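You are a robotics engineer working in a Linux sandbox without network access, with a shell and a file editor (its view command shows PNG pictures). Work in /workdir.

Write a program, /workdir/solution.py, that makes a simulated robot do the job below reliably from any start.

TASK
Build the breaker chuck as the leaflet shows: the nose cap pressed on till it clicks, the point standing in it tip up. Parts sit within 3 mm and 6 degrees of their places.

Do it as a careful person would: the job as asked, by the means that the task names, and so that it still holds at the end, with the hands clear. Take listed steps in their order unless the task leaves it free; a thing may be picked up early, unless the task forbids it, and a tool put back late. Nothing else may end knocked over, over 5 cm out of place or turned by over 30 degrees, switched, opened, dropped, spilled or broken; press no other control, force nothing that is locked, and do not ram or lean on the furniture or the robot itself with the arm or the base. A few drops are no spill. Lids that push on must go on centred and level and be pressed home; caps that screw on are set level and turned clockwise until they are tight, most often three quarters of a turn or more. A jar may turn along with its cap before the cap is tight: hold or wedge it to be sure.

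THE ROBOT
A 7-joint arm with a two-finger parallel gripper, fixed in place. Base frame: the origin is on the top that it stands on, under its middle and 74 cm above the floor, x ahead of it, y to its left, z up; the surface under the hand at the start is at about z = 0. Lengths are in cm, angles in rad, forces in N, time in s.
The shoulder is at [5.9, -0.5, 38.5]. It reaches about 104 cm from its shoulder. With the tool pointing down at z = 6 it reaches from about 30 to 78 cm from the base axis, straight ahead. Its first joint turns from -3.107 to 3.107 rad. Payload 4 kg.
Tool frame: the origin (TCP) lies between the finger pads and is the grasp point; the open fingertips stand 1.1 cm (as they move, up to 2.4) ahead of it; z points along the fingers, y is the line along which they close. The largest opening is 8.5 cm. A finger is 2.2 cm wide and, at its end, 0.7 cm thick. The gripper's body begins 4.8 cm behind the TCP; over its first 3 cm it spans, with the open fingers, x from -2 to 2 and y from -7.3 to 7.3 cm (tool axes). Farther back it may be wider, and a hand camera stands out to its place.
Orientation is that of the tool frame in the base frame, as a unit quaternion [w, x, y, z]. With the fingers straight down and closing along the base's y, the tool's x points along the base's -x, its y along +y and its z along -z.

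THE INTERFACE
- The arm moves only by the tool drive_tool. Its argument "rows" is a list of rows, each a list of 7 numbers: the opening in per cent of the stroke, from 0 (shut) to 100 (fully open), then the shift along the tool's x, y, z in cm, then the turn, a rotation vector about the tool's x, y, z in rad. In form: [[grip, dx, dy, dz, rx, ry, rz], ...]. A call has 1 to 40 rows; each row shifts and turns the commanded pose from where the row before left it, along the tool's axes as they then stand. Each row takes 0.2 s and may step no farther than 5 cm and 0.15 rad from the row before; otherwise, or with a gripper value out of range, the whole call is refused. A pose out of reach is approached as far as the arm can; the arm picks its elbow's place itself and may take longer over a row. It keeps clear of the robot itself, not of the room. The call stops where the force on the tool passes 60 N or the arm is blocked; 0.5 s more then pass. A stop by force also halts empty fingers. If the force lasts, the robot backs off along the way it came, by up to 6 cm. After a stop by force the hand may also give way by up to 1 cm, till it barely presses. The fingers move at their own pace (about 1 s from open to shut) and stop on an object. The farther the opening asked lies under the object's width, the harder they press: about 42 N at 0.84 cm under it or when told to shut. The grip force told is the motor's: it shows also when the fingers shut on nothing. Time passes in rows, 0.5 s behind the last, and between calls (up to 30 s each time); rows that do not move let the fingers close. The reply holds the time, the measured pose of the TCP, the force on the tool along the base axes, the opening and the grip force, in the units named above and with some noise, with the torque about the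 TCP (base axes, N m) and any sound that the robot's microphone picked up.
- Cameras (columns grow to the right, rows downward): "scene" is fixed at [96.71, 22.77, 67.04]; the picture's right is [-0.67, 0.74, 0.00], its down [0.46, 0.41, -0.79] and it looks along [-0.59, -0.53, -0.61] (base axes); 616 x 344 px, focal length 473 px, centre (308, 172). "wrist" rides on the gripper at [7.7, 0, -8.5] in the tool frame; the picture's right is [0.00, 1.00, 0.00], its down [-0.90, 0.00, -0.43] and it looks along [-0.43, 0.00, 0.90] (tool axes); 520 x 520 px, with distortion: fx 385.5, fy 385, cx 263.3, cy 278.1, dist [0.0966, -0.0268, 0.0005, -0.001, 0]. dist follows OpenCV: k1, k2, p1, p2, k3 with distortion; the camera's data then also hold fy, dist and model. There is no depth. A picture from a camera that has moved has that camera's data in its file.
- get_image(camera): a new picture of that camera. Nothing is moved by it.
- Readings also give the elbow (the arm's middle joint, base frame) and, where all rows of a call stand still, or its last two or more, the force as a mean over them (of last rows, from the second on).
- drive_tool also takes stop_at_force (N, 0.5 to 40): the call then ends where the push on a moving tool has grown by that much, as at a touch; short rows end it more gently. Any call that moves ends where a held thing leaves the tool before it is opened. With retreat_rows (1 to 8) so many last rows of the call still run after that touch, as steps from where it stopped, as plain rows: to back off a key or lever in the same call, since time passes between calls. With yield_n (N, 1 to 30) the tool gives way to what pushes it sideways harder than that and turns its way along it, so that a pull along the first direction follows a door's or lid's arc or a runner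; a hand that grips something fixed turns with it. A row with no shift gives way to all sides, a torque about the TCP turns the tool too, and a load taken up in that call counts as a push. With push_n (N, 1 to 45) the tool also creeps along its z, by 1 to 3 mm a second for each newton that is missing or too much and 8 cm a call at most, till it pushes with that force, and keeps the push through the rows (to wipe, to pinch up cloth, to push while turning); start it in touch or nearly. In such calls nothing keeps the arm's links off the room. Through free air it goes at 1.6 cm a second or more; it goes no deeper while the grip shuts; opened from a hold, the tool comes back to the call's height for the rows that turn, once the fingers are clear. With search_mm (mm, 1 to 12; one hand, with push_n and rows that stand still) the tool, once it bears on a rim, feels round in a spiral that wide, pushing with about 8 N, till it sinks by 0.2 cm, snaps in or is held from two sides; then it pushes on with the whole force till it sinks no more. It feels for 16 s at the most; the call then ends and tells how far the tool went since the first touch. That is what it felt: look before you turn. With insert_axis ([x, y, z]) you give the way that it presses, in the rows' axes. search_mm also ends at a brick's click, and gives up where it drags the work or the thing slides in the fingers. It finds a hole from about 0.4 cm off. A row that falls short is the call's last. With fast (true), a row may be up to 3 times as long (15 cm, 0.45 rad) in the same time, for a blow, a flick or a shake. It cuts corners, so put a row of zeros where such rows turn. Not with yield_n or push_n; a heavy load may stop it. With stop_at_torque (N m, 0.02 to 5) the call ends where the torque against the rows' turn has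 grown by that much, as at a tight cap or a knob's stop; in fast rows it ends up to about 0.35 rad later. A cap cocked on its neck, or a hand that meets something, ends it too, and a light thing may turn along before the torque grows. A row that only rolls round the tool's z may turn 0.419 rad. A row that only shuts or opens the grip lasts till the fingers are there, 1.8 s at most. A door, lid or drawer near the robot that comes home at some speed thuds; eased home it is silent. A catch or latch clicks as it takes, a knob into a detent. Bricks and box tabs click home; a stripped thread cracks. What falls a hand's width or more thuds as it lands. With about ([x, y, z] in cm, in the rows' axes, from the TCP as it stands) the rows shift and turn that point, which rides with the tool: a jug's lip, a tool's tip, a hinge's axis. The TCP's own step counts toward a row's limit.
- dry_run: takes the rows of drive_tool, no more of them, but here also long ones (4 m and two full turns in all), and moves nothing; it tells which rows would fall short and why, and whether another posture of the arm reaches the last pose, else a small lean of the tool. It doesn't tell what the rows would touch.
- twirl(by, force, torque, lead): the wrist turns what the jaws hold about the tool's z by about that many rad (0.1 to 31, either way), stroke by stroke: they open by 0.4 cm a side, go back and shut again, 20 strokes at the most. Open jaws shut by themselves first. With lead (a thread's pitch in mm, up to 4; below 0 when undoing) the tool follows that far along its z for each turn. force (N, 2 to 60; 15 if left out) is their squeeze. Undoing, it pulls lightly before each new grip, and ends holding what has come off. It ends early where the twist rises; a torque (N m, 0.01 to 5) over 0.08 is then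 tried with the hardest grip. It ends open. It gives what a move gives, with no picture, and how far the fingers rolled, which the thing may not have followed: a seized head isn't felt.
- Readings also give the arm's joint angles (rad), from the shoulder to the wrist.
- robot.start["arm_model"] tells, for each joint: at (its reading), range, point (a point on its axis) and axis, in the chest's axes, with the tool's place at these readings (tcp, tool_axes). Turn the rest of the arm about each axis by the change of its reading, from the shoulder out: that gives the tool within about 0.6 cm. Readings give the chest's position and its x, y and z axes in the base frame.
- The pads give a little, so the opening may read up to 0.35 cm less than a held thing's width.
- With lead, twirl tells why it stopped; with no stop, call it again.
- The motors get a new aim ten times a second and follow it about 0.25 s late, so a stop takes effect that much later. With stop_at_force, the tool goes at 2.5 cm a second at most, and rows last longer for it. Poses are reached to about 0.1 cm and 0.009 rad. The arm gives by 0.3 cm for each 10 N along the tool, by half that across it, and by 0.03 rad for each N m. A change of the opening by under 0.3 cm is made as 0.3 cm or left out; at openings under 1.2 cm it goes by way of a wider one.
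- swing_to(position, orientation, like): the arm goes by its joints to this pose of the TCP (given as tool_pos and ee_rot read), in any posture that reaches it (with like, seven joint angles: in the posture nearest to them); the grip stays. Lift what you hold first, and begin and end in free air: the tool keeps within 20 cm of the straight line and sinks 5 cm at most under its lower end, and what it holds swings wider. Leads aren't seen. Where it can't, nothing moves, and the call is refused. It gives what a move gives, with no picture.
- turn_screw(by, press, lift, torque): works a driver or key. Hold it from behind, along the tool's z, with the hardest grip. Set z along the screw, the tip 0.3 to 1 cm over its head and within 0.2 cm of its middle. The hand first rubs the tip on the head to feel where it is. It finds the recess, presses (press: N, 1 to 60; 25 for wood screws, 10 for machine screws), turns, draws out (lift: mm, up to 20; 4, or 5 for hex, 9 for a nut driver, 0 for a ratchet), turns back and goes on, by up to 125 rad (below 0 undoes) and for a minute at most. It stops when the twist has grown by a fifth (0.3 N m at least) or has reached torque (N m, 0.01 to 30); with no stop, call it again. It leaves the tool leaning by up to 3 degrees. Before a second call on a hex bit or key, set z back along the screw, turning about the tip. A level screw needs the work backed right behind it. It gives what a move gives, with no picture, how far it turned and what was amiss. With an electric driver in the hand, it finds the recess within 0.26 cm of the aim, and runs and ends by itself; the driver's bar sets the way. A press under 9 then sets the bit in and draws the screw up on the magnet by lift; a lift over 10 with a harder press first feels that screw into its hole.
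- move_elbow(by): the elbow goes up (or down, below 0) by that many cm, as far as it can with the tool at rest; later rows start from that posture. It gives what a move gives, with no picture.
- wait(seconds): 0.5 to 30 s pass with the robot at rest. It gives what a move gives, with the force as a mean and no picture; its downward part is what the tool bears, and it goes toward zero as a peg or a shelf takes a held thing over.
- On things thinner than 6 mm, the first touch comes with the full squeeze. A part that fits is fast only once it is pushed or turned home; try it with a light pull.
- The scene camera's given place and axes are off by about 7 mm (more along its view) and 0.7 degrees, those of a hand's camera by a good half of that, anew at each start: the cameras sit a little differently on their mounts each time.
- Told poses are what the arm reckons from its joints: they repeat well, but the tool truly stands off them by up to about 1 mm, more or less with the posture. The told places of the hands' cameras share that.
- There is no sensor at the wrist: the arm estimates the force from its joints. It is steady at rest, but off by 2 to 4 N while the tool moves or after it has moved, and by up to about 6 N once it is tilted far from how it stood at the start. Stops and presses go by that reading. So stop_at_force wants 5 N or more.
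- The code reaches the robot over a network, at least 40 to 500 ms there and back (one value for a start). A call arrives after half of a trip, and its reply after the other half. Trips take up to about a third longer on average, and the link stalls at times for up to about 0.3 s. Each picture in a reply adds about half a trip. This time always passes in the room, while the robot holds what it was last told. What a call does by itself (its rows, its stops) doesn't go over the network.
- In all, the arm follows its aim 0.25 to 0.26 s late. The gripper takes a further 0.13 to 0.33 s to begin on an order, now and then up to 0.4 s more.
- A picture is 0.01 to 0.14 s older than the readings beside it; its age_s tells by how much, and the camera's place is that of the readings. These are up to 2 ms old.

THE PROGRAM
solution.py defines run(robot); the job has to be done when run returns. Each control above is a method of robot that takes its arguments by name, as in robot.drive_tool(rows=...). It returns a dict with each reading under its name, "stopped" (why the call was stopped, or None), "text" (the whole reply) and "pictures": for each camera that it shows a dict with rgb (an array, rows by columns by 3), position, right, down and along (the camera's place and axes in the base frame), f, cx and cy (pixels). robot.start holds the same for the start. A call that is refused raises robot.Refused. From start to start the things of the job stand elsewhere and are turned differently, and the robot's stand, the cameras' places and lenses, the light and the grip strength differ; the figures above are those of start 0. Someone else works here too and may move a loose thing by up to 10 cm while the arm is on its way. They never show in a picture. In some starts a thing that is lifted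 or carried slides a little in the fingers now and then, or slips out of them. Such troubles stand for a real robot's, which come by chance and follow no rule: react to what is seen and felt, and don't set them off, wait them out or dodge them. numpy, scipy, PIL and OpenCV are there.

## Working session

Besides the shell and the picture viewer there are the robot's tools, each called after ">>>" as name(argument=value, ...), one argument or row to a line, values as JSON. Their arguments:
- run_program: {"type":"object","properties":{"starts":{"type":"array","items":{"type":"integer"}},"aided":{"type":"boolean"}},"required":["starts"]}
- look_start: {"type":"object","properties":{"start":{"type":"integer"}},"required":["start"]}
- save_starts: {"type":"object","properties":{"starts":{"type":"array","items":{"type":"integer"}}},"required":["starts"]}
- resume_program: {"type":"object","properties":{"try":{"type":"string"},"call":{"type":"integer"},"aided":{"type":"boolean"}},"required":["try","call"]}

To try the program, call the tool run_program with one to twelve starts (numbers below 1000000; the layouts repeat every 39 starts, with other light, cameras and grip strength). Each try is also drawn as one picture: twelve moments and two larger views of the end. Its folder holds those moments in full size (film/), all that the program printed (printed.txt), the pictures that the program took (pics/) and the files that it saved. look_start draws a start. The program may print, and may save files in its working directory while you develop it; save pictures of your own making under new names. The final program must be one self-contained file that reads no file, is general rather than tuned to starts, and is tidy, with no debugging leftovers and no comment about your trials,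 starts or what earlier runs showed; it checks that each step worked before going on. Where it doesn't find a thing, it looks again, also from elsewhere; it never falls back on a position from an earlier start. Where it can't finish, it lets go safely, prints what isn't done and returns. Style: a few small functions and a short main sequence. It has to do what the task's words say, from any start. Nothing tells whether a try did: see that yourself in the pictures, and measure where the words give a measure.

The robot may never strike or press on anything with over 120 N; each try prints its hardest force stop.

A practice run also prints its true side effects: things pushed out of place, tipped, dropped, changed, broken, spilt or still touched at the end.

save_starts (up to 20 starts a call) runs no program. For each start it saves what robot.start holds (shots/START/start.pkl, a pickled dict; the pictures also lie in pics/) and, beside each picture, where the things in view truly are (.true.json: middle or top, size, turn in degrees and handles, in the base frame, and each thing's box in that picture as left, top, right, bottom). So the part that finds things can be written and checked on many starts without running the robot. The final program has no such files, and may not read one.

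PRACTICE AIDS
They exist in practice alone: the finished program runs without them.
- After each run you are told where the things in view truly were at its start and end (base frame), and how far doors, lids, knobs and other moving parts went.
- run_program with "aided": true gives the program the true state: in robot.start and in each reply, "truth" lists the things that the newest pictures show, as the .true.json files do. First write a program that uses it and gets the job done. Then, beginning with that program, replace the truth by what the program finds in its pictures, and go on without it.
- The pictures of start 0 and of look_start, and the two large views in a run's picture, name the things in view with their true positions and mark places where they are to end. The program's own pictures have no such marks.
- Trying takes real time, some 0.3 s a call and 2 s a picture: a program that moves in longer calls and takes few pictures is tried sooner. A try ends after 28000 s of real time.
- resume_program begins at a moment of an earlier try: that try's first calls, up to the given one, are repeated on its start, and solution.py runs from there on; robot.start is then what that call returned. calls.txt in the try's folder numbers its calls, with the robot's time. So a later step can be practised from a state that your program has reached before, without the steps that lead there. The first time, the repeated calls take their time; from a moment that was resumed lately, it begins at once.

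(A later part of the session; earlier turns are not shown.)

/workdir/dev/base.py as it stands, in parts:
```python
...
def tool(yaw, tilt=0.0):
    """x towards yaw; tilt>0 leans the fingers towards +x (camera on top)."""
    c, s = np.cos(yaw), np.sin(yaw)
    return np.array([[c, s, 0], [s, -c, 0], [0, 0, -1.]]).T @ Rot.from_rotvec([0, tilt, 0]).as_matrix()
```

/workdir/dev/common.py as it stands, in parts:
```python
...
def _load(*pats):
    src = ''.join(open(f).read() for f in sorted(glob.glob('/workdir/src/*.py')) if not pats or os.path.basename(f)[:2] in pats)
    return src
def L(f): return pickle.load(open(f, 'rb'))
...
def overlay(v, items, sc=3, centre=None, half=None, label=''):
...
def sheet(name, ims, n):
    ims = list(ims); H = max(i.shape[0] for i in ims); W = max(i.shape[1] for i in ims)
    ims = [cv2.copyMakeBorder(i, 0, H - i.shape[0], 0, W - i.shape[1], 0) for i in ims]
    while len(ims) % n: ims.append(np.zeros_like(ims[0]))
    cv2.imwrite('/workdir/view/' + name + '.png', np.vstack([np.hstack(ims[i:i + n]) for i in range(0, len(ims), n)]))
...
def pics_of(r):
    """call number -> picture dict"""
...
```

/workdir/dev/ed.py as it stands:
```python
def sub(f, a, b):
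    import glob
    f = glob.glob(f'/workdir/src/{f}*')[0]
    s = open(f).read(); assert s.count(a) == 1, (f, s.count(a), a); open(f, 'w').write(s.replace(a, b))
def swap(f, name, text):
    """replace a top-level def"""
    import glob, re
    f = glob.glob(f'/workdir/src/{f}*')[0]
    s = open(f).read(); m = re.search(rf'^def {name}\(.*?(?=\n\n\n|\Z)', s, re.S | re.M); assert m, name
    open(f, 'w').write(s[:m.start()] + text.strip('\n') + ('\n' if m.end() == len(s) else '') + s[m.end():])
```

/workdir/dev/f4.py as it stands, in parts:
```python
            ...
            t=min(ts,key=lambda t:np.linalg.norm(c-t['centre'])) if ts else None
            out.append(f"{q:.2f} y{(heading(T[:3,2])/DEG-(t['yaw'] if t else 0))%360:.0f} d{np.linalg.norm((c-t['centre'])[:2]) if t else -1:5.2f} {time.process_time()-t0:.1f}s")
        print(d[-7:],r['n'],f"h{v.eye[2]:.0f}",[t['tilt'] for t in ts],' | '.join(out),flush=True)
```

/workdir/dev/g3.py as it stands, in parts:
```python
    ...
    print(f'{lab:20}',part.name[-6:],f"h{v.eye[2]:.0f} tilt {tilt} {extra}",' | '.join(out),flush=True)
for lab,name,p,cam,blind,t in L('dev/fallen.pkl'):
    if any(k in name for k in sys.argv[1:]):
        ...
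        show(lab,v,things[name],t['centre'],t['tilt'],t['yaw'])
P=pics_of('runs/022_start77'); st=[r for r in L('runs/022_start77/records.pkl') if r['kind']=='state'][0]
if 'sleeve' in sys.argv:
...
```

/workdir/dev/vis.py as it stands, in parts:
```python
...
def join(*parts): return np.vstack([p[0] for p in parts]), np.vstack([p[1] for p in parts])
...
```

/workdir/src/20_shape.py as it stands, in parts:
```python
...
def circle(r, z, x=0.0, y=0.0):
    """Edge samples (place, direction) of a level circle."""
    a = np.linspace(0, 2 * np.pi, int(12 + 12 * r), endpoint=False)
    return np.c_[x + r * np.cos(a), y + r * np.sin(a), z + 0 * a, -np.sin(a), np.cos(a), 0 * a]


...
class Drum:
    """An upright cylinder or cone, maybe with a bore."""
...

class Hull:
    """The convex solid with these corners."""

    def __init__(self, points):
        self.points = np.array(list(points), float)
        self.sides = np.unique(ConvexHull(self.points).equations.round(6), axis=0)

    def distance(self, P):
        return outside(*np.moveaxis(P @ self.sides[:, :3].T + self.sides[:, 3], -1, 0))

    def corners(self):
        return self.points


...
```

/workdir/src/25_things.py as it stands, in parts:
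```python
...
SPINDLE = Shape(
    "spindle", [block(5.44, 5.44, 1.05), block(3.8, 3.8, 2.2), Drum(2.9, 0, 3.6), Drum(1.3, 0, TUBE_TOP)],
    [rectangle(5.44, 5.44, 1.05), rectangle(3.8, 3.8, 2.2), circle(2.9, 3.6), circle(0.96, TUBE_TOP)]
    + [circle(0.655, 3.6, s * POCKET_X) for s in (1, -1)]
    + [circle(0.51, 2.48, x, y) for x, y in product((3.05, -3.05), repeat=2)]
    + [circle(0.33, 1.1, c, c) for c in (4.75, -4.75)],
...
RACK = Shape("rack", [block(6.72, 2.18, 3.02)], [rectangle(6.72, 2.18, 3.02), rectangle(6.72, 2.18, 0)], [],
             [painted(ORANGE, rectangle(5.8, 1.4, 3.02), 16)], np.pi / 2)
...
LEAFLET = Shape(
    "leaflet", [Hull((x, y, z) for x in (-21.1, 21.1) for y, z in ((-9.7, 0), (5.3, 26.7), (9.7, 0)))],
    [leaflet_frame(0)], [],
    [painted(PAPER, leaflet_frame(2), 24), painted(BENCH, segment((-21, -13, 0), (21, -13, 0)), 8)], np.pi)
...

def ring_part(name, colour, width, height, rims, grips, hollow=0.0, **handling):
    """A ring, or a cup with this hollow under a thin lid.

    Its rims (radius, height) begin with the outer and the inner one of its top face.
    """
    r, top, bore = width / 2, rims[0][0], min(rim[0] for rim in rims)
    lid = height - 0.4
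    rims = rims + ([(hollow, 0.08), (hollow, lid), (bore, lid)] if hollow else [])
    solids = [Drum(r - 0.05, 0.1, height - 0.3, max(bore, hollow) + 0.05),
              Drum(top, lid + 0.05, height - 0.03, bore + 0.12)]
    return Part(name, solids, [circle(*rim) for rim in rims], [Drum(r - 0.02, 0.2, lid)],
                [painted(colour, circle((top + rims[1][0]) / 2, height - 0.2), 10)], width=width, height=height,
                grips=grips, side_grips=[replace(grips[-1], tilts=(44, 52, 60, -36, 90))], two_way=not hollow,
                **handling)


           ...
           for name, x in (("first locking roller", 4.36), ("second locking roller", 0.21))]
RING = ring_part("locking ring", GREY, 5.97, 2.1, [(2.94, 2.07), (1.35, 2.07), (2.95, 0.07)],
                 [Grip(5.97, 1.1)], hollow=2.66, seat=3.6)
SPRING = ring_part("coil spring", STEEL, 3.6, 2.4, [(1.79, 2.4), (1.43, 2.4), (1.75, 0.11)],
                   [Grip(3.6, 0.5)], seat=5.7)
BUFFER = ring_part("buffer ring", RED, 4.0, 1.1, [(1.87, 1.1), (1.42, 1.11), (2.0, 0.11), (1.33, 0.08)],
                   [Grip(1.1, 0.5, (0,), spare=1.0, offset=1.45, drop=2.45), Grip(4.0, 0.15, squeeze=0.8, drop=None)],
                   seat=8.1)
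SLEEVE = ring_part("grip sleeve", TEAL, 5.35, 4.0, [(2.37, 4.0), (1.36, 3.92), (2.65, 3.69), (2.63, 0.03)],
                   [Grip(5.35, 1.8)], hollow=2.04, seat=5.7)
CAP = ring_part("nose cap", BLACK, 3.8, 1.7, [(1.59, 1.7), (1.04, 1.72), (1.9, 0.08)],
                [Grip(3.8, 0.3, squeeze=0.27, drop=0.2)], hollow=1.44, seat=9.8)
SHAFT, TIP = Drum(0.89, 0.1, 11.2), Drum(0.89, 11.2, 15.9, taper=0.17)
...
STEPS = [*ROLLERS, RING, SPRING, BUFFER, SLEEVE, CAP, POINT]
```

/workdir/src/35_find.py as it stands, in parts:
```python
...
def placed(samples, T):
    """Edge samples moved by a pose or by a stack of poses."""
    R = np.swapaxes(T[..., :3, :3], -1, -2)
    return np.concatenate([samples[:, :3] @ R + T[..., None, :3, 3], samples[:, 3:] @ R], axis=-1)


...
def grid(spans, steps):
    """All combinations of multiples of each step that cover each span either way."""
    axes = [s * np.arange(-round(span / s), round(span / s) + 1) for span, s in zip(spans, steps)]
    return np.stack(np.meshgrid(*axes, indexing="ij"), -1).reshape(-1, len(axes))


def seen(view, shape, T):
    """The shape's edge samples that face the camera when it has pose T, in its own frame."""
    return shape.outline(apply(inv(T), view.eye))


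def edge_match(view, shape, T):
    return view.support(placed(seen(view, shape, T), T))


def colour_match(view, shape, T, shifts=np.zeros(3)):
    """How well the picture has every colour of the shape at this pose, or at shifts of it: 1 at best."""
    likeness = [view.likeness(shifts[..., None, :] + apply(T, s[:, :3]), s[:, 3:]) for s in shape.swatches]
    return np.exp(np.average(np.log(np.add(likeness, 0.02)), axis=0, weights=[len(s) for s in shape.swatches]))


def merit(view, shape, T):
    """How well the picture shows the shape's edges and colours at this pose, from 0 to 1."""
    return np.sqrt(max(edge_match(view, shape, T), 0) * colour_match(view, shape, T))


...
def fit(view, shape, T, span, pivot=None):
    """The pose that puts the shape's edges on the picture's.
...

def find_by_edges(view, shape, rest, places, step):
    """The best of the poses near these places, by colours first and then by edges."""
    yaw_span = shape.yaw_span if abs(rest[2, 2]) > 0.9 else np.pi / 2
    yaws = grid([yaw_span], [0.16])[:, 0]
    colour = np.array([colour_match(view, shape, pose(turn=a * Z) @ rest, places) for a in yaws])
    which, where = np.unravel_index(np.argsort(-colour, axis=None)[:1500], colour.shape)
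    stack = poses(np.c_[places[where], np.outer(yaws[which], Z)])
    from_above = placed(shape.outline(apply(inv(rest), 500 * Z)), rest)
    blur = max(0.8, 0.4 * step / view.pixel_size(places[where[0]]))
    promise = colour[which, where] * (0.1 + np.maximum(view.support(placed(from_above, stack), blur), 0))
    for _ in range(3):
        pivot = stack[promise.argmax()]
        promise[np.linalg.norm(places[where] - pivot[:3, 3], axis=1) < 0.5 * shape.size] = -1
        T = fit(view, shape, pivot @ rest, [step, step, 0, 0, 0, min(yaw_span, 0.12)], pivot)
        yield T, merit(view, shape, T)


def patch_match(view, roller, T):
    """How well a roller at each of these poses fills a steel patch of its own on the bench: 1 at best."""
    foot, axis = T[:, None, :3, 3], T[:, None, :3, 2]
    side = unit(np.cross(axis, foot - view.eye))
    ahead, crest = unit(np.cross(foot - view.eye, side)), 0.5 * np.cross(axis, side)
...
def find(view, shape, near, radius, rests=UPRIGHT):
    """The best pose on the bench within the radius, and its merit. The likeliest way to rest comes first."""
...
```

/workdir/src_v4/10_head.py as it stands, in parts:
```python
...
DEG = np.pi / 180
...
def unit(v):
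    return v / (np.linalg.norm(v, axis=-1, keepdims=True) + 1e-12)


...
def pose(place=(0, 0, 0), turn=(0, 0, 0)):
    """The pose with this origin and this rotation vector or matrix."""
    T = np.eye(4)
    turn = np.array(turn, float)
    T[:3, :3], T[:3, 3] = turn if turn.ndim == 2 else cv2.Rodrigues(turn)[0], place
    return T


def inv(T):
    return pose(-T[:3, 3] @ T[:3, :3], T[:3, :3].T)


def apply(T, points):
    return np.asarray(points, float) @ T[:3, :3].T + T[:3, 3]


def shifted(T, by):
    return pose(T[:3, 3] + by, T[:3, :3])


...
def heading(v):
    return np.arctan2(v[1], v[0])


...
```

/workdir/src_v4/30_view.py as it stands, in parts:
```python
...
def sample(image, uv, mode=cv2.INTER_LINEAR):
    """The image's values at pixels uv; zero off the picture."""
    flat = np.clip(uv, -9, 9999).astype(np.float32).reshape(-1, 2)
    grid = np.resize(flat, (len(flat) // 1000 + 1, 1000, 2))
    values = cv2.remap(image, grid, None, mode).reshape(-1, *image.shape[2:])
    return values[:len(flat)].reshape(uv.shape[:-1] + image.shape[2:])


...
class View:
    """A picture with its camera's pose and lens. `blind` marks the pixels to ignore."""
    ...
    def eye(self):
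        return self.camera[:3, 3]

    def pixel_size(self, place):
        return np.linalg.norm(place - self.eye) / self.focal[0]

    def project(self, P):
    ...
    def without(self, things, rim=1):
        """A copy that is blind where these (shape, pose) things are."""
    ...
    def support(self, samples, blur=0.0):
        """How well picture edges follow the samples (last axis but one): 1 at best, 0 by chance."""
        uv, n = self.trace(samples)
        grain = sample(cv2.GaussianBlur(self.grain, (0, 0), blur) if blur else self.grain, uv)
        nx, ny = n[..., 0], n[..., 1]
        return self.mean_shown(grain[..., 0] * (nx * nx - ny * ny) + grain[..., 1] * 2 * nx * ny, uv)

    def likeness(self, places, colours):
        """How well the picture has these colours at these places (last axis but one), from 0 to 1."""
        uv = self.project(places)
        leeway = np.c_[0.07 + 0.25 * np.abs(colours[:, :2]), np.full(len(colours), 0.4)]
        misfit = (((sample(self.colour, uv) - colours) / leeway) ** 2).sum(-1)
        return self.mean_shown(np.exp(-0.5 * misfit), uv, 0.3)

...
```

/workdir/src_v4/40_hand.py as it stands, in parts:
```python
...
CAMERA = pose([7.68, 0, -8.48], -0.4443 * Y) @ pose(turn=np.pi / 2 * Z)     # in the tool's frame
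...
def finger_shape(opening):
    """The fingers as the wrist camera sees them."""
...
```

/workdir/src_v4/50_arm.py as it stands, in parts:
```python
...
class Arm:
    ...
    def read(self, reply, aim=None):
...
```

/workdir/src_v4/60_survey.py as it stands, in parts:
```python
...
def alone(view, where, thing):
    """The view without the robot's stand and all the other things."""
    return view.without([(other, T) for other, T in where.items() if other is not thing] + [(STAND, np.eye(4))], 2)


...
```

```bash
cd /workdir && sed -i 's/axis=None)\[:1500\]/axis=None)[:5000]/' src/35_find.py && cat > dev/g4.py <<'E'
from common import *
exec(_load()); note = record = lambda *a, **k: None
np.set_printoptions(precision=2, suppress=True, linewidth=250)
things = {t.name: t for t in [SPINDLE, RACK, LEAFLET, *STEPS]}
ims=[]
def show(lab, v, part, c, tilt, yaw):
    rest={0:np.eye(4),180:part.flip}.get(tilt)
    if rest is None: rest=pose(turn=yaw*DEG*Z)@part.rests[-2 if not part.two_way else -1]
    pv=pose([c[0],c[1],0]); T=fit(v,part,pv@rest,[.4,.4,0,0,0,.1],pv)
    cols=sample(v.colour, v.project(apply(T,part.swatches[0][:,:3])))
    print(lab,part.name[-6:],tilt,f"e{edge_match(v,part,T):.2f} c{colour_match(v,part,T):.2f}",np.median(cols,0),cols.std(0))
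    if tilt==90: ims.append(overlay(v,[placed(seen(v,part,T),T)],3,c,190,lab))
for lab,name,p,cam,blind,t in L('dev/fallen.pkl'):
    if any(k in name for k in sys.argv[1:]) and t['tilt'] in (90,180):
        v=View(p); v.camera,v.blind=cam,blind
        show(lab,v,things[name],t['centre'],t['tilt'],t['yaw']+90)
P=pics_of('runs/022_start77'); st=[r for r in L('runs/022_start77/records.pkl') if r['kind']=='state'][0]
for n,c,tilt in ((196,(61.5,7.1,2.7),90),(200,(61.5,7.1,2.7),90),(204,(61.5,7.1,2.7),90)):
    v=View(P[n]); tool=v.camera@inv(CAMERA); v.camera=tool@st['mount']; show(str(n),v.without([(finger_shape(7.35),tool)]),SLEEVE,c,tilt,162)
P=pics_of('runs/022_start39'); st=[r for r in L('runs/022_start39/records.pkl') if r['kind']=='state'][0]
for n in (138,164):
    v=View(P[n]); tool=v.camera@inv(CAMERA); v.camera=tool@st['mount']; show(str(n),v.without([(finger_shape(5.6),tool)]),SPRING,(42,-18,1.8),90,122)
sheet('a',ims,5)
E
python dev/g4.py "g ring" sleeve cap spring
```

```text
013_start0 130 sleeve 180 e0.69 c0.57 [-0.37 -0.12 -0.76] [0.09 0.01 0.32]
013_start0 132 sleeve 180 e0.76 c0.81 [-0.26 -0.13 -0.19] [0.07 0.   0.26]
013_start1 99 g ring 180 e0.67 c0.90 [ 0.04 -0.06 -0.3 ] [0.01 0.01 0.09]
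013_start1 101 g ring 180 e0.49 c0.71 [ 0.1  -0.07 -0.68] [0.02 0.01 0.24]
013_start1 103 g ring 180 e0.60 c0.79 [ 0.05 -0.07 -0.24] [0.01 0.01 0.3 ]
013_start1 122 sleeve 180 e0.71 c0.46 [-0.09 -0.12 -0.27] [0.07 0.01 0.38]
013_start1 124 sleeve 180 e0.61 c0.38 [-0.31 -0.11 -0.91] [0.11 0.02 0.99]
013_start1 127 sleeve 180 e0.65 c0.40 [-0.36 -0.09 -0.6 ] [0.17 0.02 0.35]
013_start1 149 se cap 90 e0.58 c0.67 [ 0.17 -0.09 -0.98] [0.02 0.01 0.13]
013_start1 174 spring 90 e0.32 c0.66 [ 0.13 -0.11 -0.12] [0.06 0.04 0.3 ]
013_start1 176 spring 90 e0.36 c0.65 [ 0.13 -0.09 -0.11] [0.04 0.04 0.34]
013_start1 179 spring 90 e0.43 c0.66 [ 0.15 -0.09 -0.11] [0.06 0.05 0.24]
013_start12 104 g ring 180 e0.76 c0.75 [ 0.05 -0.07  0.01] [0.   0.   0.11]
013_start12 106 g ring 180 e0.78 c0.77 [ 0.06 -0.08 -0.22] [0.03 0.01 0.42]
013_start12 109 g ring 180 e0.72 c0.55 [ 0.06 -0.06 -0.63] [0.03 0.05 0.46]
013_start12 133 sleeve 180 e0.75 c0.34 [ 0.01 -0.13 -0.14] [0.07 0.   0.24]
013_start12 135 sleeve 180 e0.73 c0.40 [-0.08 -0.13 -0.05] [0.03 0.01 0.35]
013_start12 138 sleeve 180 e0.60 c0.33 [-0.43 -0.11 -0.86] [0.14 0.04 0.75]
013_start12 156 se cap 180 e0.69 c0.68 [ 0.14 -0.13 -0.96] [0.01 0.01 0.32]
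013_start12 158 se cap 180 e0.49 c0.66 [ 0.14 -0.11 -0.67] [0.05 0.02 0.66]
013_start12 161 se cap 180 e0.66 c0.50 [ 0.15 -0.11 -1.14] [0.03 0.02 0.45]
013_start20 94 g ring 180 e0.77 c0.91 [ 0.04 -0.07 -0.21] [0.   0.   0.06]
013_start20 96 g ring 180 e0.72 c0.79 [ 0.04 -0.07 -0.17] [0.01 0.01 0.27]
013_start20 99 g ring 180 e0.66 c0.39 [ 0.08 -0.09 -0.87] [0.02 0.03 0.27]
013_start20 121 sleeve 180 e0.58 c0.52 [-0.23 -0.12 -0.74] [0.04 0.04 0.41]
013_start20 123 sleeve 180 e0.62 c0.45 [-0.25 -0.12 -0.9 ] [0.1  0.03 0.3 ]
013_start20 125 sleeve 180 e0.63 c0.45 [-0.42 -0.14 -0.99] [0.15 0.04 0.98]
196 sleeve 90 e0.61 c0.88 [-0.27 -0.11 -0.2 ] [0.07 0.01 0.16]
200 sleeve 90 e0.52 c0.66 [-0.27 -0.09 -0.42] [0.1  0.03 0.23]
204 sleeve 90 e0.64 c0.74 [-0.24 -0.12 -0.13] [0.13 0.02 0.1 ]
138 spring 90 e0.38 c0.37 [ 0.09 -0.07 -0.33] [0.05 0.04 0.31]
164 spring 90 e0.55 c0.38 [ 0.08 -0.08 -0.14] [0.07 0.05 0.43]
```

View /workdir/view/a.png

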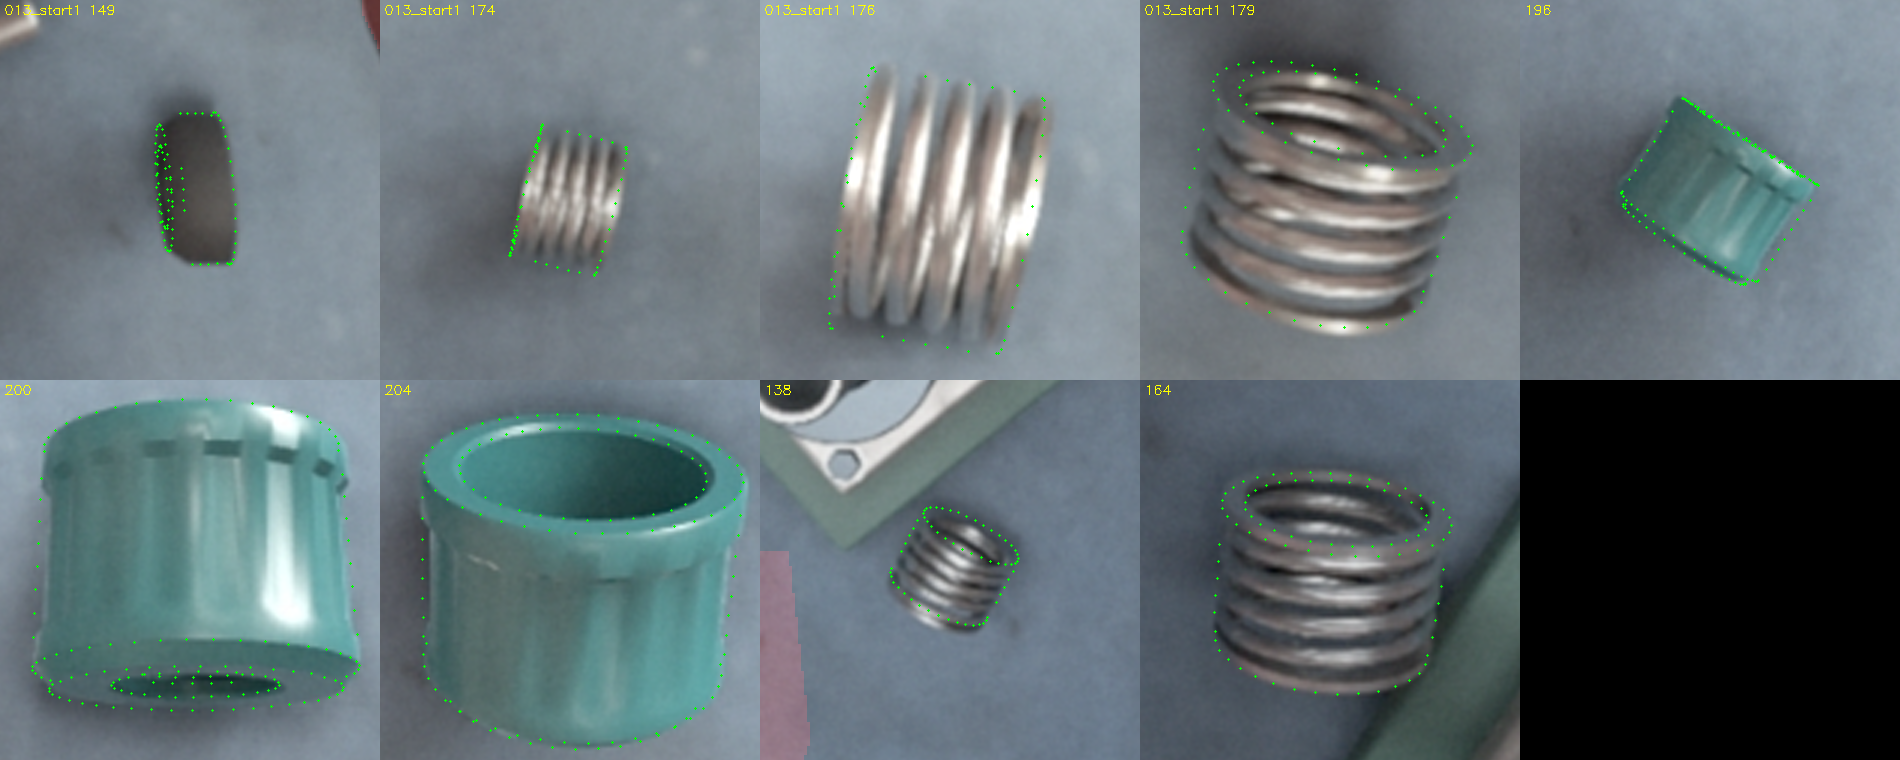

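```bash
cd /workdir && python - <<'E'
exec(open('/workdir/dev/ed.py').read())
sub('20','''class Hull:''','''class Coil(Drum):
    """A wall of wire, whose turns show from the side."""

    def flanks(self, eye):
        if abs(unit(eye - self.z1 / 2 * Z)[2]) > 0.6:
            return super().flanks(eye)
        return super().flanks(eye) + [circle(self.r, z) for z in np.linspace(self.z0, self.z1, 5)[1:]]


class Hull:''')
sub('25','''def ring_part(name, colour, width, height, rims, grips, hollow=0.0, **handling):''','''def ring_part(name, colour, width, height, rims, wall, grips, hollow=0.0, **handling):''')
sub('25','[Drum(r - 0.02, 0.2, lid)],','[wall],')
sub('25','Drum(r - 0.05, 0.1, height - 0.3, max(bore, hollow) + 0.05)','Drum(wall.r - 0.03, 0.1, height - 0.3, max(bore, hollow) + 0.05)')
sub('25','r, top, bore = width / 2, rims[0][0], min(rim[0] for rim in rims)\n    lid = height - 0.4\n','top, bore, lid = rims[0][0], min(rim[0] for rim in rims), height - 0.4\n')
sub('25','(2.95, 0.07)],\n','(2.95, 0.07)], Drum(2.96, 0.2, 1.7),\n')
sub('25','(1.75, 0.11)],\n','(1.75, 0.11)], Coil(1.78, 0.2, 2),\n')
sub('25','(1.33, 0.08)],\n','(1.33, 0.08)],\n                   Drum(1.98, 0.2, 0.7),\n')
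sub('25','''(2.63, 0.03)],
                   [Grip''','''(2.63, 0.03)],
                   Drum(2.55, 0.9, 3.4), [Grip''')
sub('25','(1.9, 0.08)],\n','(1.9, 0.08)], Drum(1.88, 0.2, 1.3),\n')
sub('30','np.full(len(colours), 0.4)]','np.maximum(2.5 * np.abs(colours[:, 0]), 0.4)]')
E
python dev/g3.py "g ring" sleeve cap spring | cut -c4-
```

```text
_start0 130       sleeve h32 tilt 180 -165.0 0.51 (e0.37 d0.9) | 0.68 (e0.70 d0.1) | 0.44 (e0.27 d0.3) y-67 | 0.47 (e0.30 d0.7) y106
_start0 132       sleeve h17 tilt 180 -165.0 0.30 (e0.28 d0.1) | 0.82 (e0.76 d0.1) | 0.41 (e0.24 d0.7) y66 | 0.37 (e0.18 d0.5) y-172
_start0 159       se cap h32 tilt 53 98.0 0.57 (e0.39 d0.2) | 0.58 (e0.40 d0.3) | 0.52 (e0.35 d0.6) y-14 | 0.51 (e0.37 d2.9) y111
_start0 161       se cap h17 tilt 53 98.0 0.58 (e0.39 d0.1) | 0.51 (e0.31 d0.6) | 0.51 (e0.38 d5.5) y-97 | 0.48 (e0.39 d5.4) y-101
_start0 164       se cap h16 tilt 53 98.0 0.35 (e0.17 d0.5) | 0.36 (e0.17 d0.9) | 0.49 (e0.28 d0.6) y-16 | 0.56 (e0.33 d0.9) y150
_start1 99        g ring h32 tilt 180 16.0 0.77 (e0.67 d0.5) | 0.78 (e0.67 d0.1) | 0.48 (e0.40 d6.2) y-88 | 0.42 (e0.22 d4.4) y95
_start1 101       g ring h17 tilt 180 16.0 0.42 (e0.37 d0.5) | 0.59 (e0.49 d0.1) | 0.36 (e0.15 d2.5) y-61 | 0.40 (e0.21 d2.2) y-107
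_start1 103       g ring h16 tilt 180 16.0 0.48 (e0.41 d0.6) | 0.68 (e0.59 d0.1) | 0.47 (e0.35 d5.5) y-84 | 0.38 (e0.21 d4.4) y107
_start1 122       sleeve h32 tilt 180 -82.0 0.47 (e0.52 d0.5) | 0.61 (e0.71 d0.0) | 0.45 (e0.32 d0.2) y-47 | 0.48 (e0.29 d0.3) y141
_start1 124       sleeve h17 tilt 180 -82.0 0.41 (e0.32 d0.9) | 0.55 (e0.59 d0.2) | 0.38 (e0.26 d0.3) y-45 | 0.40 (e0.20 d0.7) y138
_start1 127       sleeve h16 tilt 180 -82.0 0.35 (e0.43 d0.1) | 0.56 (e0.65 d0.1) | 0.32 (e0.23 d1.3) y89 | 0.34 (e0.19 d4.4) y-156
_start1 149       se cap h32 tilt 90 0.0 0.37 (e0.21 d0.9) | 0.33 (e0.20 d0.4) | 0.73 (e0.55 d0.2) y-89 | 0.73 (e0.55 d0.2) y-89
_start1 174       spring h32 tilt 90 3.0 0.29 (e0.18 d0.3) | 0.46 (e0.31 d0.4) y90
_start1 176       spring h17 tilt 90 3.0 0.25 (e0.13 d1.9) | 0.44 (e0.36 d1.0) y100
_start1 179       spring h16 tilt 90 3.0 0.41 (e0.31 d0.2) | 0.50 (e0.42 d0.2) y89
_start12 104      g ring h32 tilt 180 -144.0 0.75 (e0.72 d0.3) | 0.75 (e0.76 d0.1) | 0.38 (e0.19 d2.0) y62 | 0.40 (e0.22 d3.5) y162
_start12 106      g ring h16 tilt 180 -144.0 0.59 (e0.48 d0.4) | 0.77 (e0.79 d0.1) | 0.41 (e0.20 d1.5) y-65 | 0.42 (e0.22 d3.7) y-138
_start12 109      g ring h16 tilt 180 -144.0 0.38 (e0.32 d1.4) | 0.62 (e0.71 d0.1) | 0.55 (e0.41 d3.6) y-8 | 0.40 (e0.21 d3.9) y-164
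_start12 133      sleeve h32 tilt 180 -110.0 0.56 (e0.69 d0.5) | 0.52 (e0.76 d0.1) | 0.38 (e0.30 d0.5) y13 | 0.45 (e0.31 d0.1) y179
_start12 135      sleeve h16 tilt 180 -110.0 0.33 (e0.41 d0.7) | 0.57 (e0.73 d0.1) | 0.37 (e0.28 d0.8) y-51 | 0.32 (e0.24 d0.9) y136
_start12 138      sleeve h16 tilt 180 -54.0 0.31 (e0.26 d0.5) | 0.46 (e0.60 d0.1) | 0.45 (e0.30 d0.4) y71 | 0.46 (e0.30 d4.4) y-99
_start12 156      se cap h32 tilt 180 46.0 0.64 (e0.57 d0.3) | 0.68 (e0.69 d0.0) | 0.45 (e0.25 d2.4) y12 | 0.45 (e0.26 d2.2) y-170
_start12 158      se cap h16 tilt 180 46.0 0.58 (e0.41 d0.4) | 0.57 (e0.49 d0.0) | 0.43 (e0.23 d0.7) y61 | 0.41 (e0.21 d1.3) y-108
_start12 161      se cap h16 tilt 180 46.0 0.44 (e0.40 d0.2) | 0.58 (e0.65 d0.1) | 0.43 (e0.29 d0.3) y-80 | 0.45 (e0.30 d0.3) y-82
_start12 183      spring h31 tilt 0 60.0 0.59 (e0.91 d0.1) | 0.58 (e0.51 d7.5) y-83
_start12 185      spring h16 tilt 0 60.0 0.53 (e0.83 d0.2) | 0.40 (e0.32 d7.7) y-78
_start12 188      spring h16 tilt 0 60.0 0.80 (e0.77 d0.2) | 0.42 (e0.23 d5.6) y95
_start20 94       g ring h32 tilt 180 88.0 0.79 (e0.70 d0.4) | 0.84 (e0.77 d0.1) | 0.41 (e0.22 d2.9) y95 | 0.40 (e0.21 d2.9) y98
_start20 96       g ring h17 tilt 180 88.0 0.59 (e0.47 d0.5) | 0.75 (e0.72 d0.1) | 0.41 (e0.23 d2.1) y20 | 0.36 (e0.16 d1.9) y138
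_start20 99       g ring h16 tilt 180 88.0 0.37 (e0.43 d0.1) | 0.50 (e0.65 d0.1) | 0.40 (e0.20 d3.1) y76 | 0.42 (e0.21 d4.5) y-164
_start20 121      sleeve h32 tilt 180 -125.0 0.55 (e0.35 d0.4) | 0.63 (e0.57 d0.1) | 0.46 (e0.24 d4.0) y-86 | 0.43 (e0.22 d4.0) y-89
_start20 123      sleeve h17 tilt 180 -125.0 0.43 (e0.26 d0.6) | 0.62 (e0.59 d0.1) | 0.38 (e0.20 d0.3) y85 | 0.41 (e0.23 d0.5) y105
_start20 125      sleeve h16 tilt 180 170.0 0.36 (e0.28 d0.7) | 0.55 (e0.62 d0.0) | 0.45 (e0.23 d0.6) y29 | 0.44 (e0.25 d0.7) y154
_start20 147      se cap h32 tilt 0 168.0 0.74 (e0.67 d0.0) | 0.60 (e0.44 d0.4) | 0.48 (e0.32 d1.3) y15 | 0.40 (e0.22 d2.5) y-91
_start20 151      se cap h16 tilt 0 168.0 0.67 (e0.59 d0.2) | 0.56 (e0.36 d0.5) | 0.52 (e0.36 d2.3) y-83 | 0.51 (e0.62 d3.5) y-83
_start6 126       se cap h32 tilt 0 -102.0 0.81 (e0.69 d0.1) | 0.74 (e0.56 d0.3) | 0.40 (e0.18 d1.7) y-54 | 0.41 (e0.19 d1.8) y169
_start6 131       se cap h16 tilt 0 -102.0 0.70 (e0.54 d0.1) | 0.38 (e0.28 d1.2) | 0.51 (e0.28 d1.1) y-99 | 0.48 (e0.26 d0.3) y89
_start6 153       spring h31 tilt 0 -56.0 0.85 (e0.81 d0.1) | 0.34 (e0.19 d2.5) y-100
_start6 155       spring h16 tilt 0 -56.0 0.87 (e0.82 d0.0) | 0.47 (e0.29 d0.3) y10
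_start6 158       spring h16 tilt 0 -56.0 0.76 (e0.89 d0.1) | 0.46 (e0.33 d0.3) y-96
                  sleeve h40 tilt 180  0.54 (e0.48 d0.8) | 0.69 (e0.61 d0.1) | 0.49 (e0.35 d0.4) y17 | 0.47 (e0.31 d0.4) y170
                  sleeve h23 tilt 180  0.48 (e0.43 d0.6) | 0.64 (e0.68 d0.1) | 0.47 (e0.30 d0.2) y80 | 0.43 (e0.24 d0.0) y91
                  sleeve h40 tilt 90  0.43 (e0.23 d0.5) | 0.48 (e0.26 d0.1) | 0.49 (e0.46 d0.2) y-22 | 0.76 (e0.63 d0.1) y162
                  sleeve h23 tilt 90  0.42 (e0.22 d0.6) | 0.36 (e0.16 d0.7) | 0.53 (e0.37 d0.4) y-18 | 0.36 (e0.17 d0.6) y-105
                  sleeve h21 tilt 90  0.32 (e0.15 d0.4) | 0.27 (e0.15 d1.1) | 0.32 (e0.13 d3.1) y-63 | 0.71 (e0.67 d0.1) y161
                  sleeve h23 tilt 90  0.41 (e0.20 d0.6) | 0.34 (e0.15 d0.8) | 0.52 (e0.37 d0.4) y-18 | 0.36 (e0.19 d4.2) y-115
```

```bash
cd /workdir && python - <<'E'
exec(open('/workdir/dev/ed.py').read())
swap('35','find_by_edges','''
def find_by_edges(view, shape, rest, places, step):
    """The best few poses near these places, by colours first and then by edges."""
    yaw_span = shape.yaw_span if abs(rest[2, 2]) > 0.9 else np.pi / 2
    yaws, options = grid([yaw_span], [0.16])[:, 0], []
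    for yaw in yaws:
        turned = pose(turn=yaw * Z) @ rest
        colour = colour_match(view, shape, turned, places)
        best = np.argsort(-colour)[:max(1500 // len(yaws), 250)]
        outline = placed(seen(view, shape, shifted(turned, places[best[0]])), turned)
        blur = max(0.8, 0.4 * step / view.pixel_size(places[best[0]]))
        edges = view.support(outline + places[best, None] @ np.eye(3, 6), blur)
        options.append(np.c_[places[best, :2], np.full(len(best), yaw), colour[best] * (0.1 + edges.clip(0))])
    options = np.vstack(options)
    for _ in range(3):
        x, y, yaw, _ = options[options[:, 3].argmax()]
        options[np.linalg.norm((options[:, :3] - [x, y, yaw]) * [1, 1, shape.size], axis=1) < shape.size / 2, 3] = -1
        pivot = pose([x, y, 0], yaw * Z)
        T = fit(view, shape, pivot @ rest, [step, step, 0, 0, 0, min(yaw_span, 0.12)], pivot)
        yield T, merit(view, shape, T)
''')
E
python dev/g3.py sleeve spring | cut -c4- | grep -v "tilt 180"; python dev/g4.py spring
```

```text
_start1 174       spring h32 tilt 90 3.0 0.27 (e0.17 d0.4) | 0.46 (e0.31 d0.4) y90
_start1 176       spring h17 tilt 90 3.0 0.25 (e0.12 d1.5) | 0.48 (e0.36 d0.3) y96
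_start1 179       spring h16 tilt 90 3.0 0.41 (e0.31 d0.2) | 0.50 (e0.42 d0.2) y89
_start12 183      spring h31 tilt 0 60.0 0.59 (e0.91 d0.1) | 0.58 (e0.51 d7.5) y-83
_start12 185      spring h16 tilt 0 60.0 0.53 (e0.83 d0.2) | 0.40 (e0.32 d7.7) y-78
_start12 188      spring h16 tilt 0 60.0 0.80 (e0.77 d0.2) | 0.42 (e0.26 d0.1) y-68
_start6 153       spring h31 tilt 0 -56.0 0.85 (e0.81 d0.1) | 0.34 (e0.19 d2.5) y-100
_start6 155       spring h16 tilt 0 -56.0 0.87 (e0.82 d0.0) | 0.47 (e0.29 d0.3) y10
_start6 158       spring h16 tilt 0 -56.0 0.76 (e0.89 d0.1) | 0.45 (e0.33 d0.9) y94
                  sleeve h40 tilt 90  0.43 (e0.23 d0.5) | 0.48 (e0.26 d0.1) | 0.49 (e0.46 d0.2) y-22 | 0.76 (e0.63 d0.1) y162
                  sleeve h23 tilt 90  0.42 (e0.22 d0.6) | 0.38 (e0.18 d0.7) | 0.53 (e0.37 d0.4) y-18 | 0.63 (e0.54 d0.1) y162
                  sleeve h21 tilt 90  0.32 (e0.15 d0.4) | 0.29 (e0.14 d0.7) | 0.33 (e0.14 d0.2) y71 | 0.71 (e0.67 d0.1) y161
                  sleeve h23 tilt 90  0.41 (e0.20 d0.6) | 0.39 (e0.19 d0.8) | 0.52 (e0.37 d0.4) y-18 | 0.66 (e0.56 d0.2) y162
013_start1 174 spring 90 e0.31 c0.65 [ 0.13 -0.1  -0.13] [0.06 0.04 0.29]
013_start1 176 spring 90 e0.30 c0.65 [ 0.11 -0.07 -0.07] [0.05 0.03 0.27]
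013_start1 179 spring 90 e0.44 c0.59 [ 0.14 -0.1  -0.18] [0.06 0.05 0.26]
196 sleeve 90 e0.63 c0.92 [-0.26 -0.11 -0.17] [0.07 0.01 0.16]
200 sleeve 90 e0.53 c0.75 [-0.27 -0.08 -0.42] [0.1  0.03 0.22]
204 sleeve 90 e0.67 c0.75 [-0.24 -0.12 -0.13] [0.13 0.02 0.1 ]
138 spring 90 e0.37 c0.45 [ 0.13 -0.09 -0.28] [0.06 0.04 0.25]
164 spring 90 e0.53 c0.39 [ 0.08 -0.07 -0.15] [0.06 0.05 0.42]
```

View /workdir/view/a.png

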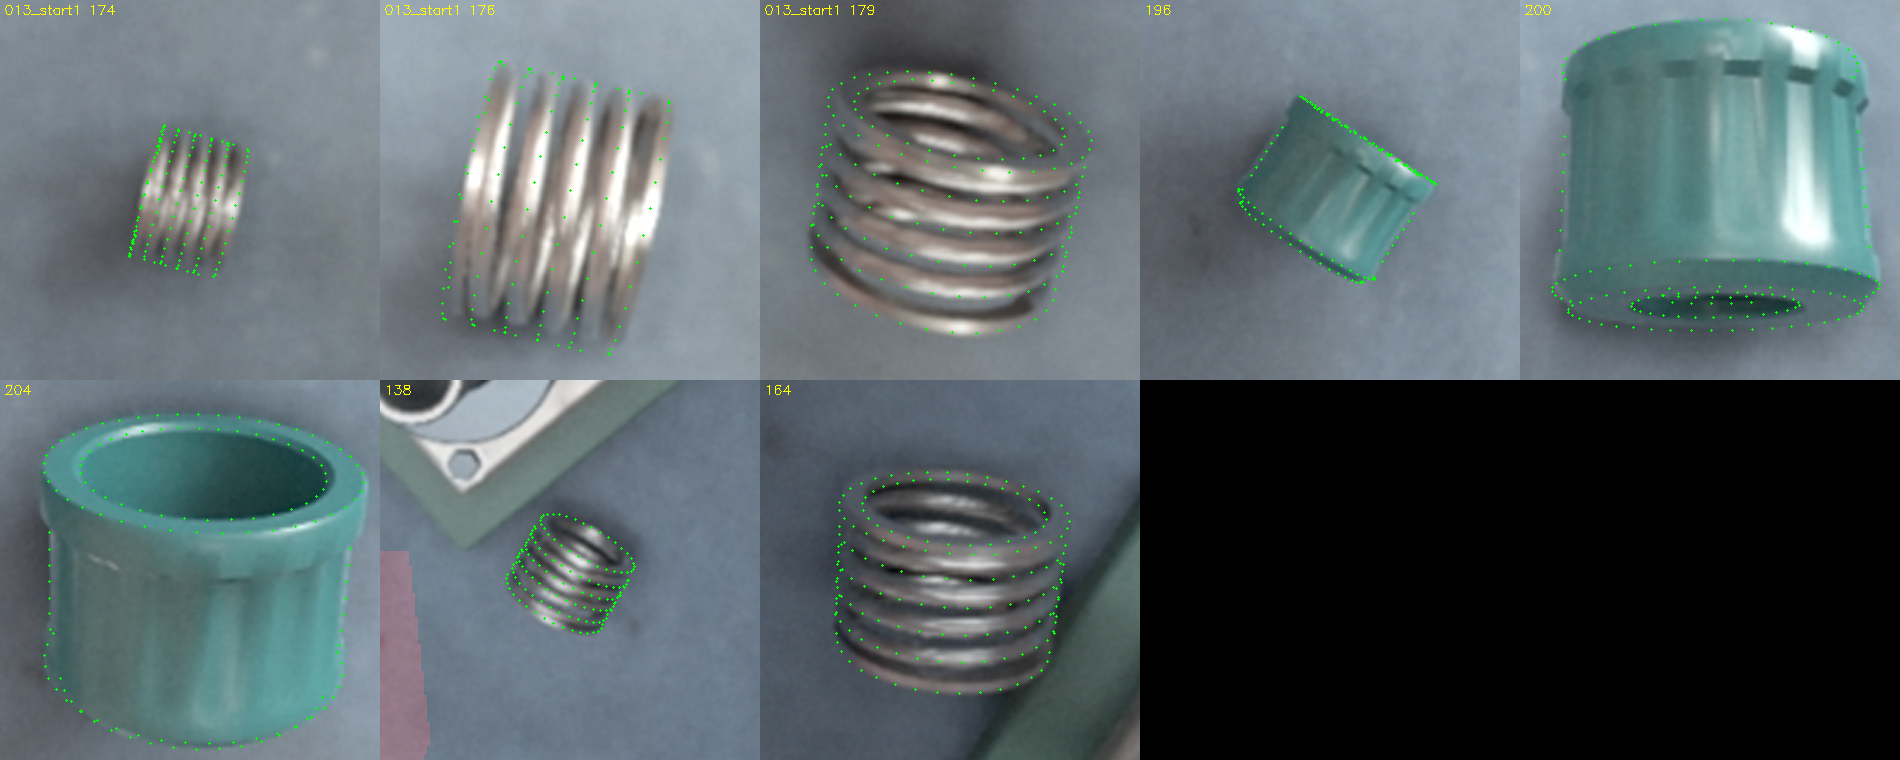

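```bash
cd /workdir && python - <<'E'
exec(open('/workdir/dev/ed.py').read())
sub('20','''        return super().flanks(eye) + [circle(self.r, z) for z in np.linspace(self.z0, self.z1, 5)[1:]]''','''        turns = np.vstack([circle(self.r, z) for z in np.linspace(self.z0, self.z1, 10)])
        return [turns[turns[:, :2] @ unit(eye[:2]) > 0.45 * self.r]]''')
sub('25','Coil(1.78, 0.2, 2)','Coil(1.78, 0.2, 2.2)')
E
cat > dev/g5.py <<'E'
"""g5.py RUN PART n,n,n [x y]: wide search in these pictures"""
from common import *
exec(_load()); note = record = lambda *a, **k: None
np.set_printoptions(precision=1, suppress=True, linewidth=250)
things = {t.name: t for t in [SPINDLE, RACK, LEAFLET, *STEPS]}
d='runs/'+sys.argv[1]; part=[t for t in things.values() if sys.argv[2] in t.name][0]; P=pics_of(d)
a,b=map(int,sys.argv[3].split('-'))
for n in [n for n in P.calls if a<=n<=b]:
    st=[r for r in L(d+'/records.pkl') if r['kind']=='state' and r['n']<=n][-1]
    v=View(P[n]); where={things[k]:T for k,T in st['where'].items() if k!=part.name}
    if 'wrist' in P[n]['file']:
        tool=v.camera@inv(CAMERA); v.camera=tool@st['mount']; v=v.without([(finger_shape(8.5),tool)])
    t0=time.process_time(); out=[]
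    for rest in part.rests:
        q,T=find(alone(v,where,part),part,where[SPINDLE][:3,3],60,[rest])
        out.append(f"{q:.2f} e{edge_match(v,part,T):.2f} {apply(T,part.height/2*Z)[:2]} y{heading(T[:3,2])/DEG:.0f}" if q else '-')
    print(n,P[n]['file'][-9:-4],' | '.join(out),f'{time.process_time()-t0:.1f}s',flush=True)
E
python dev/g3.py spring | cut -c4- | grep -v "tilt 180"; python dev/g5.py 022_start39 spring 138-164
```

```text
_start1 174       spring h32 tilt 90 3.0 0.27 (e0.17 d0.4) | 0.49 (e0.36 d0.3) y92
_start1 176       spring h17 tilt 90 3.0 0.26 (e0.13 d1.5) | 0.47 (e0.44 d0.2) y94
_start1 179       spring h16 tilt 90 3.0 0.41 (e0.30 d0.2) | 0.57 (e0.50 d0.2) y92
_start12 183      spring h31 tilt 0 60.0 0.59 (e0.91 d0.1) | 0.53 (e0.51 d8.1) y-83
_start12 185      spring h16 tilt 0 60.0 0.53 (e0.83 d0.2) | 0.41 (e0.25 d7.5) y-80
_start12 188      spring h16 tilt 0 60.0 0.80 (e0.77 d0.2) | 0.35 (e0.17 d5.6) y94
_start6 153       spring h31 tilt 0 -56.0 0.85 (e0.82 d0.1) | 0.36 (e0.33 d7.1) y-84
_start6 155       spring h16 tilt 0 -56.0 0.87 (e0.82 d0.0) | 0.43 (e0.28 d0.8) y-11
_start6 158       spring h16 tilt 0 -56.0 0.76 (e0.89 d0.1) | 0.42 (e0.29 d0.7) y-82
138 wrist 0.43 e0.34 [ 42.1 -18. ] y-14 | 0.43 e0.37 [ 66.5 -23.9] y92 1.1s
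140 wrist 0.45 e0.34 [ 43.4 -18. ] y44 | 0.46 e0.15 [ 43.8 -18.9] y93 1.4s
141 scene 0.45 e0.31 [ 43.1 -16.9] y-5 | 0.64 e0.42 [ 12.6 -63.4] y-56 2.5s
143 wrist 0.33 e0.20 [ 41.2 -18.3] y-130 | 0.35 e0.19 [ 42.1 -18.1] y-53 1.6s
145 wrist 0.37 e0.23 [ 41.4 -18.5] y89 | 0.43 e0.24 [ 30.2 -59.6] y-25 1.2s
147 wrist 0.21 e0.11 [99.  -8.6] y-150 | 0.39 e0.35 [ 58.6 -32.8] y-77 1.3s
149 wrist 0.19 e0.10 [98.7 -7.6] y-64 | 0.35 e0.32 [ 51.5 -11.6] y-73 1.4s
150 scene 0.49 e0.31 [36.6  4.1] y102 | 0.61 e0.35 [16.3  2.9] y-93 2.4s
152 wrist 0.34 e0.21 [17.6 16.5] y-62 | 0.38 e0.06 [14.2 13.1] y95 1.3s
156 wrist 0.41 e0.36 [ 41.4 -18.1] y-46 | 0.56 e0.35 [ 42.2 -17.4] y-33 1.2s
159 wrist 0.36 e0.24 [ 41.8 -18.2] y-158 | 0.61 e0.28 [ 42.4 -16.7] y-53 1.2s
164 wrist 0.41 e0.24 [ 38.6 -30.2] y-145 | 0.73 e0.61 [ 39.  -29.6] y12 0.6s
```

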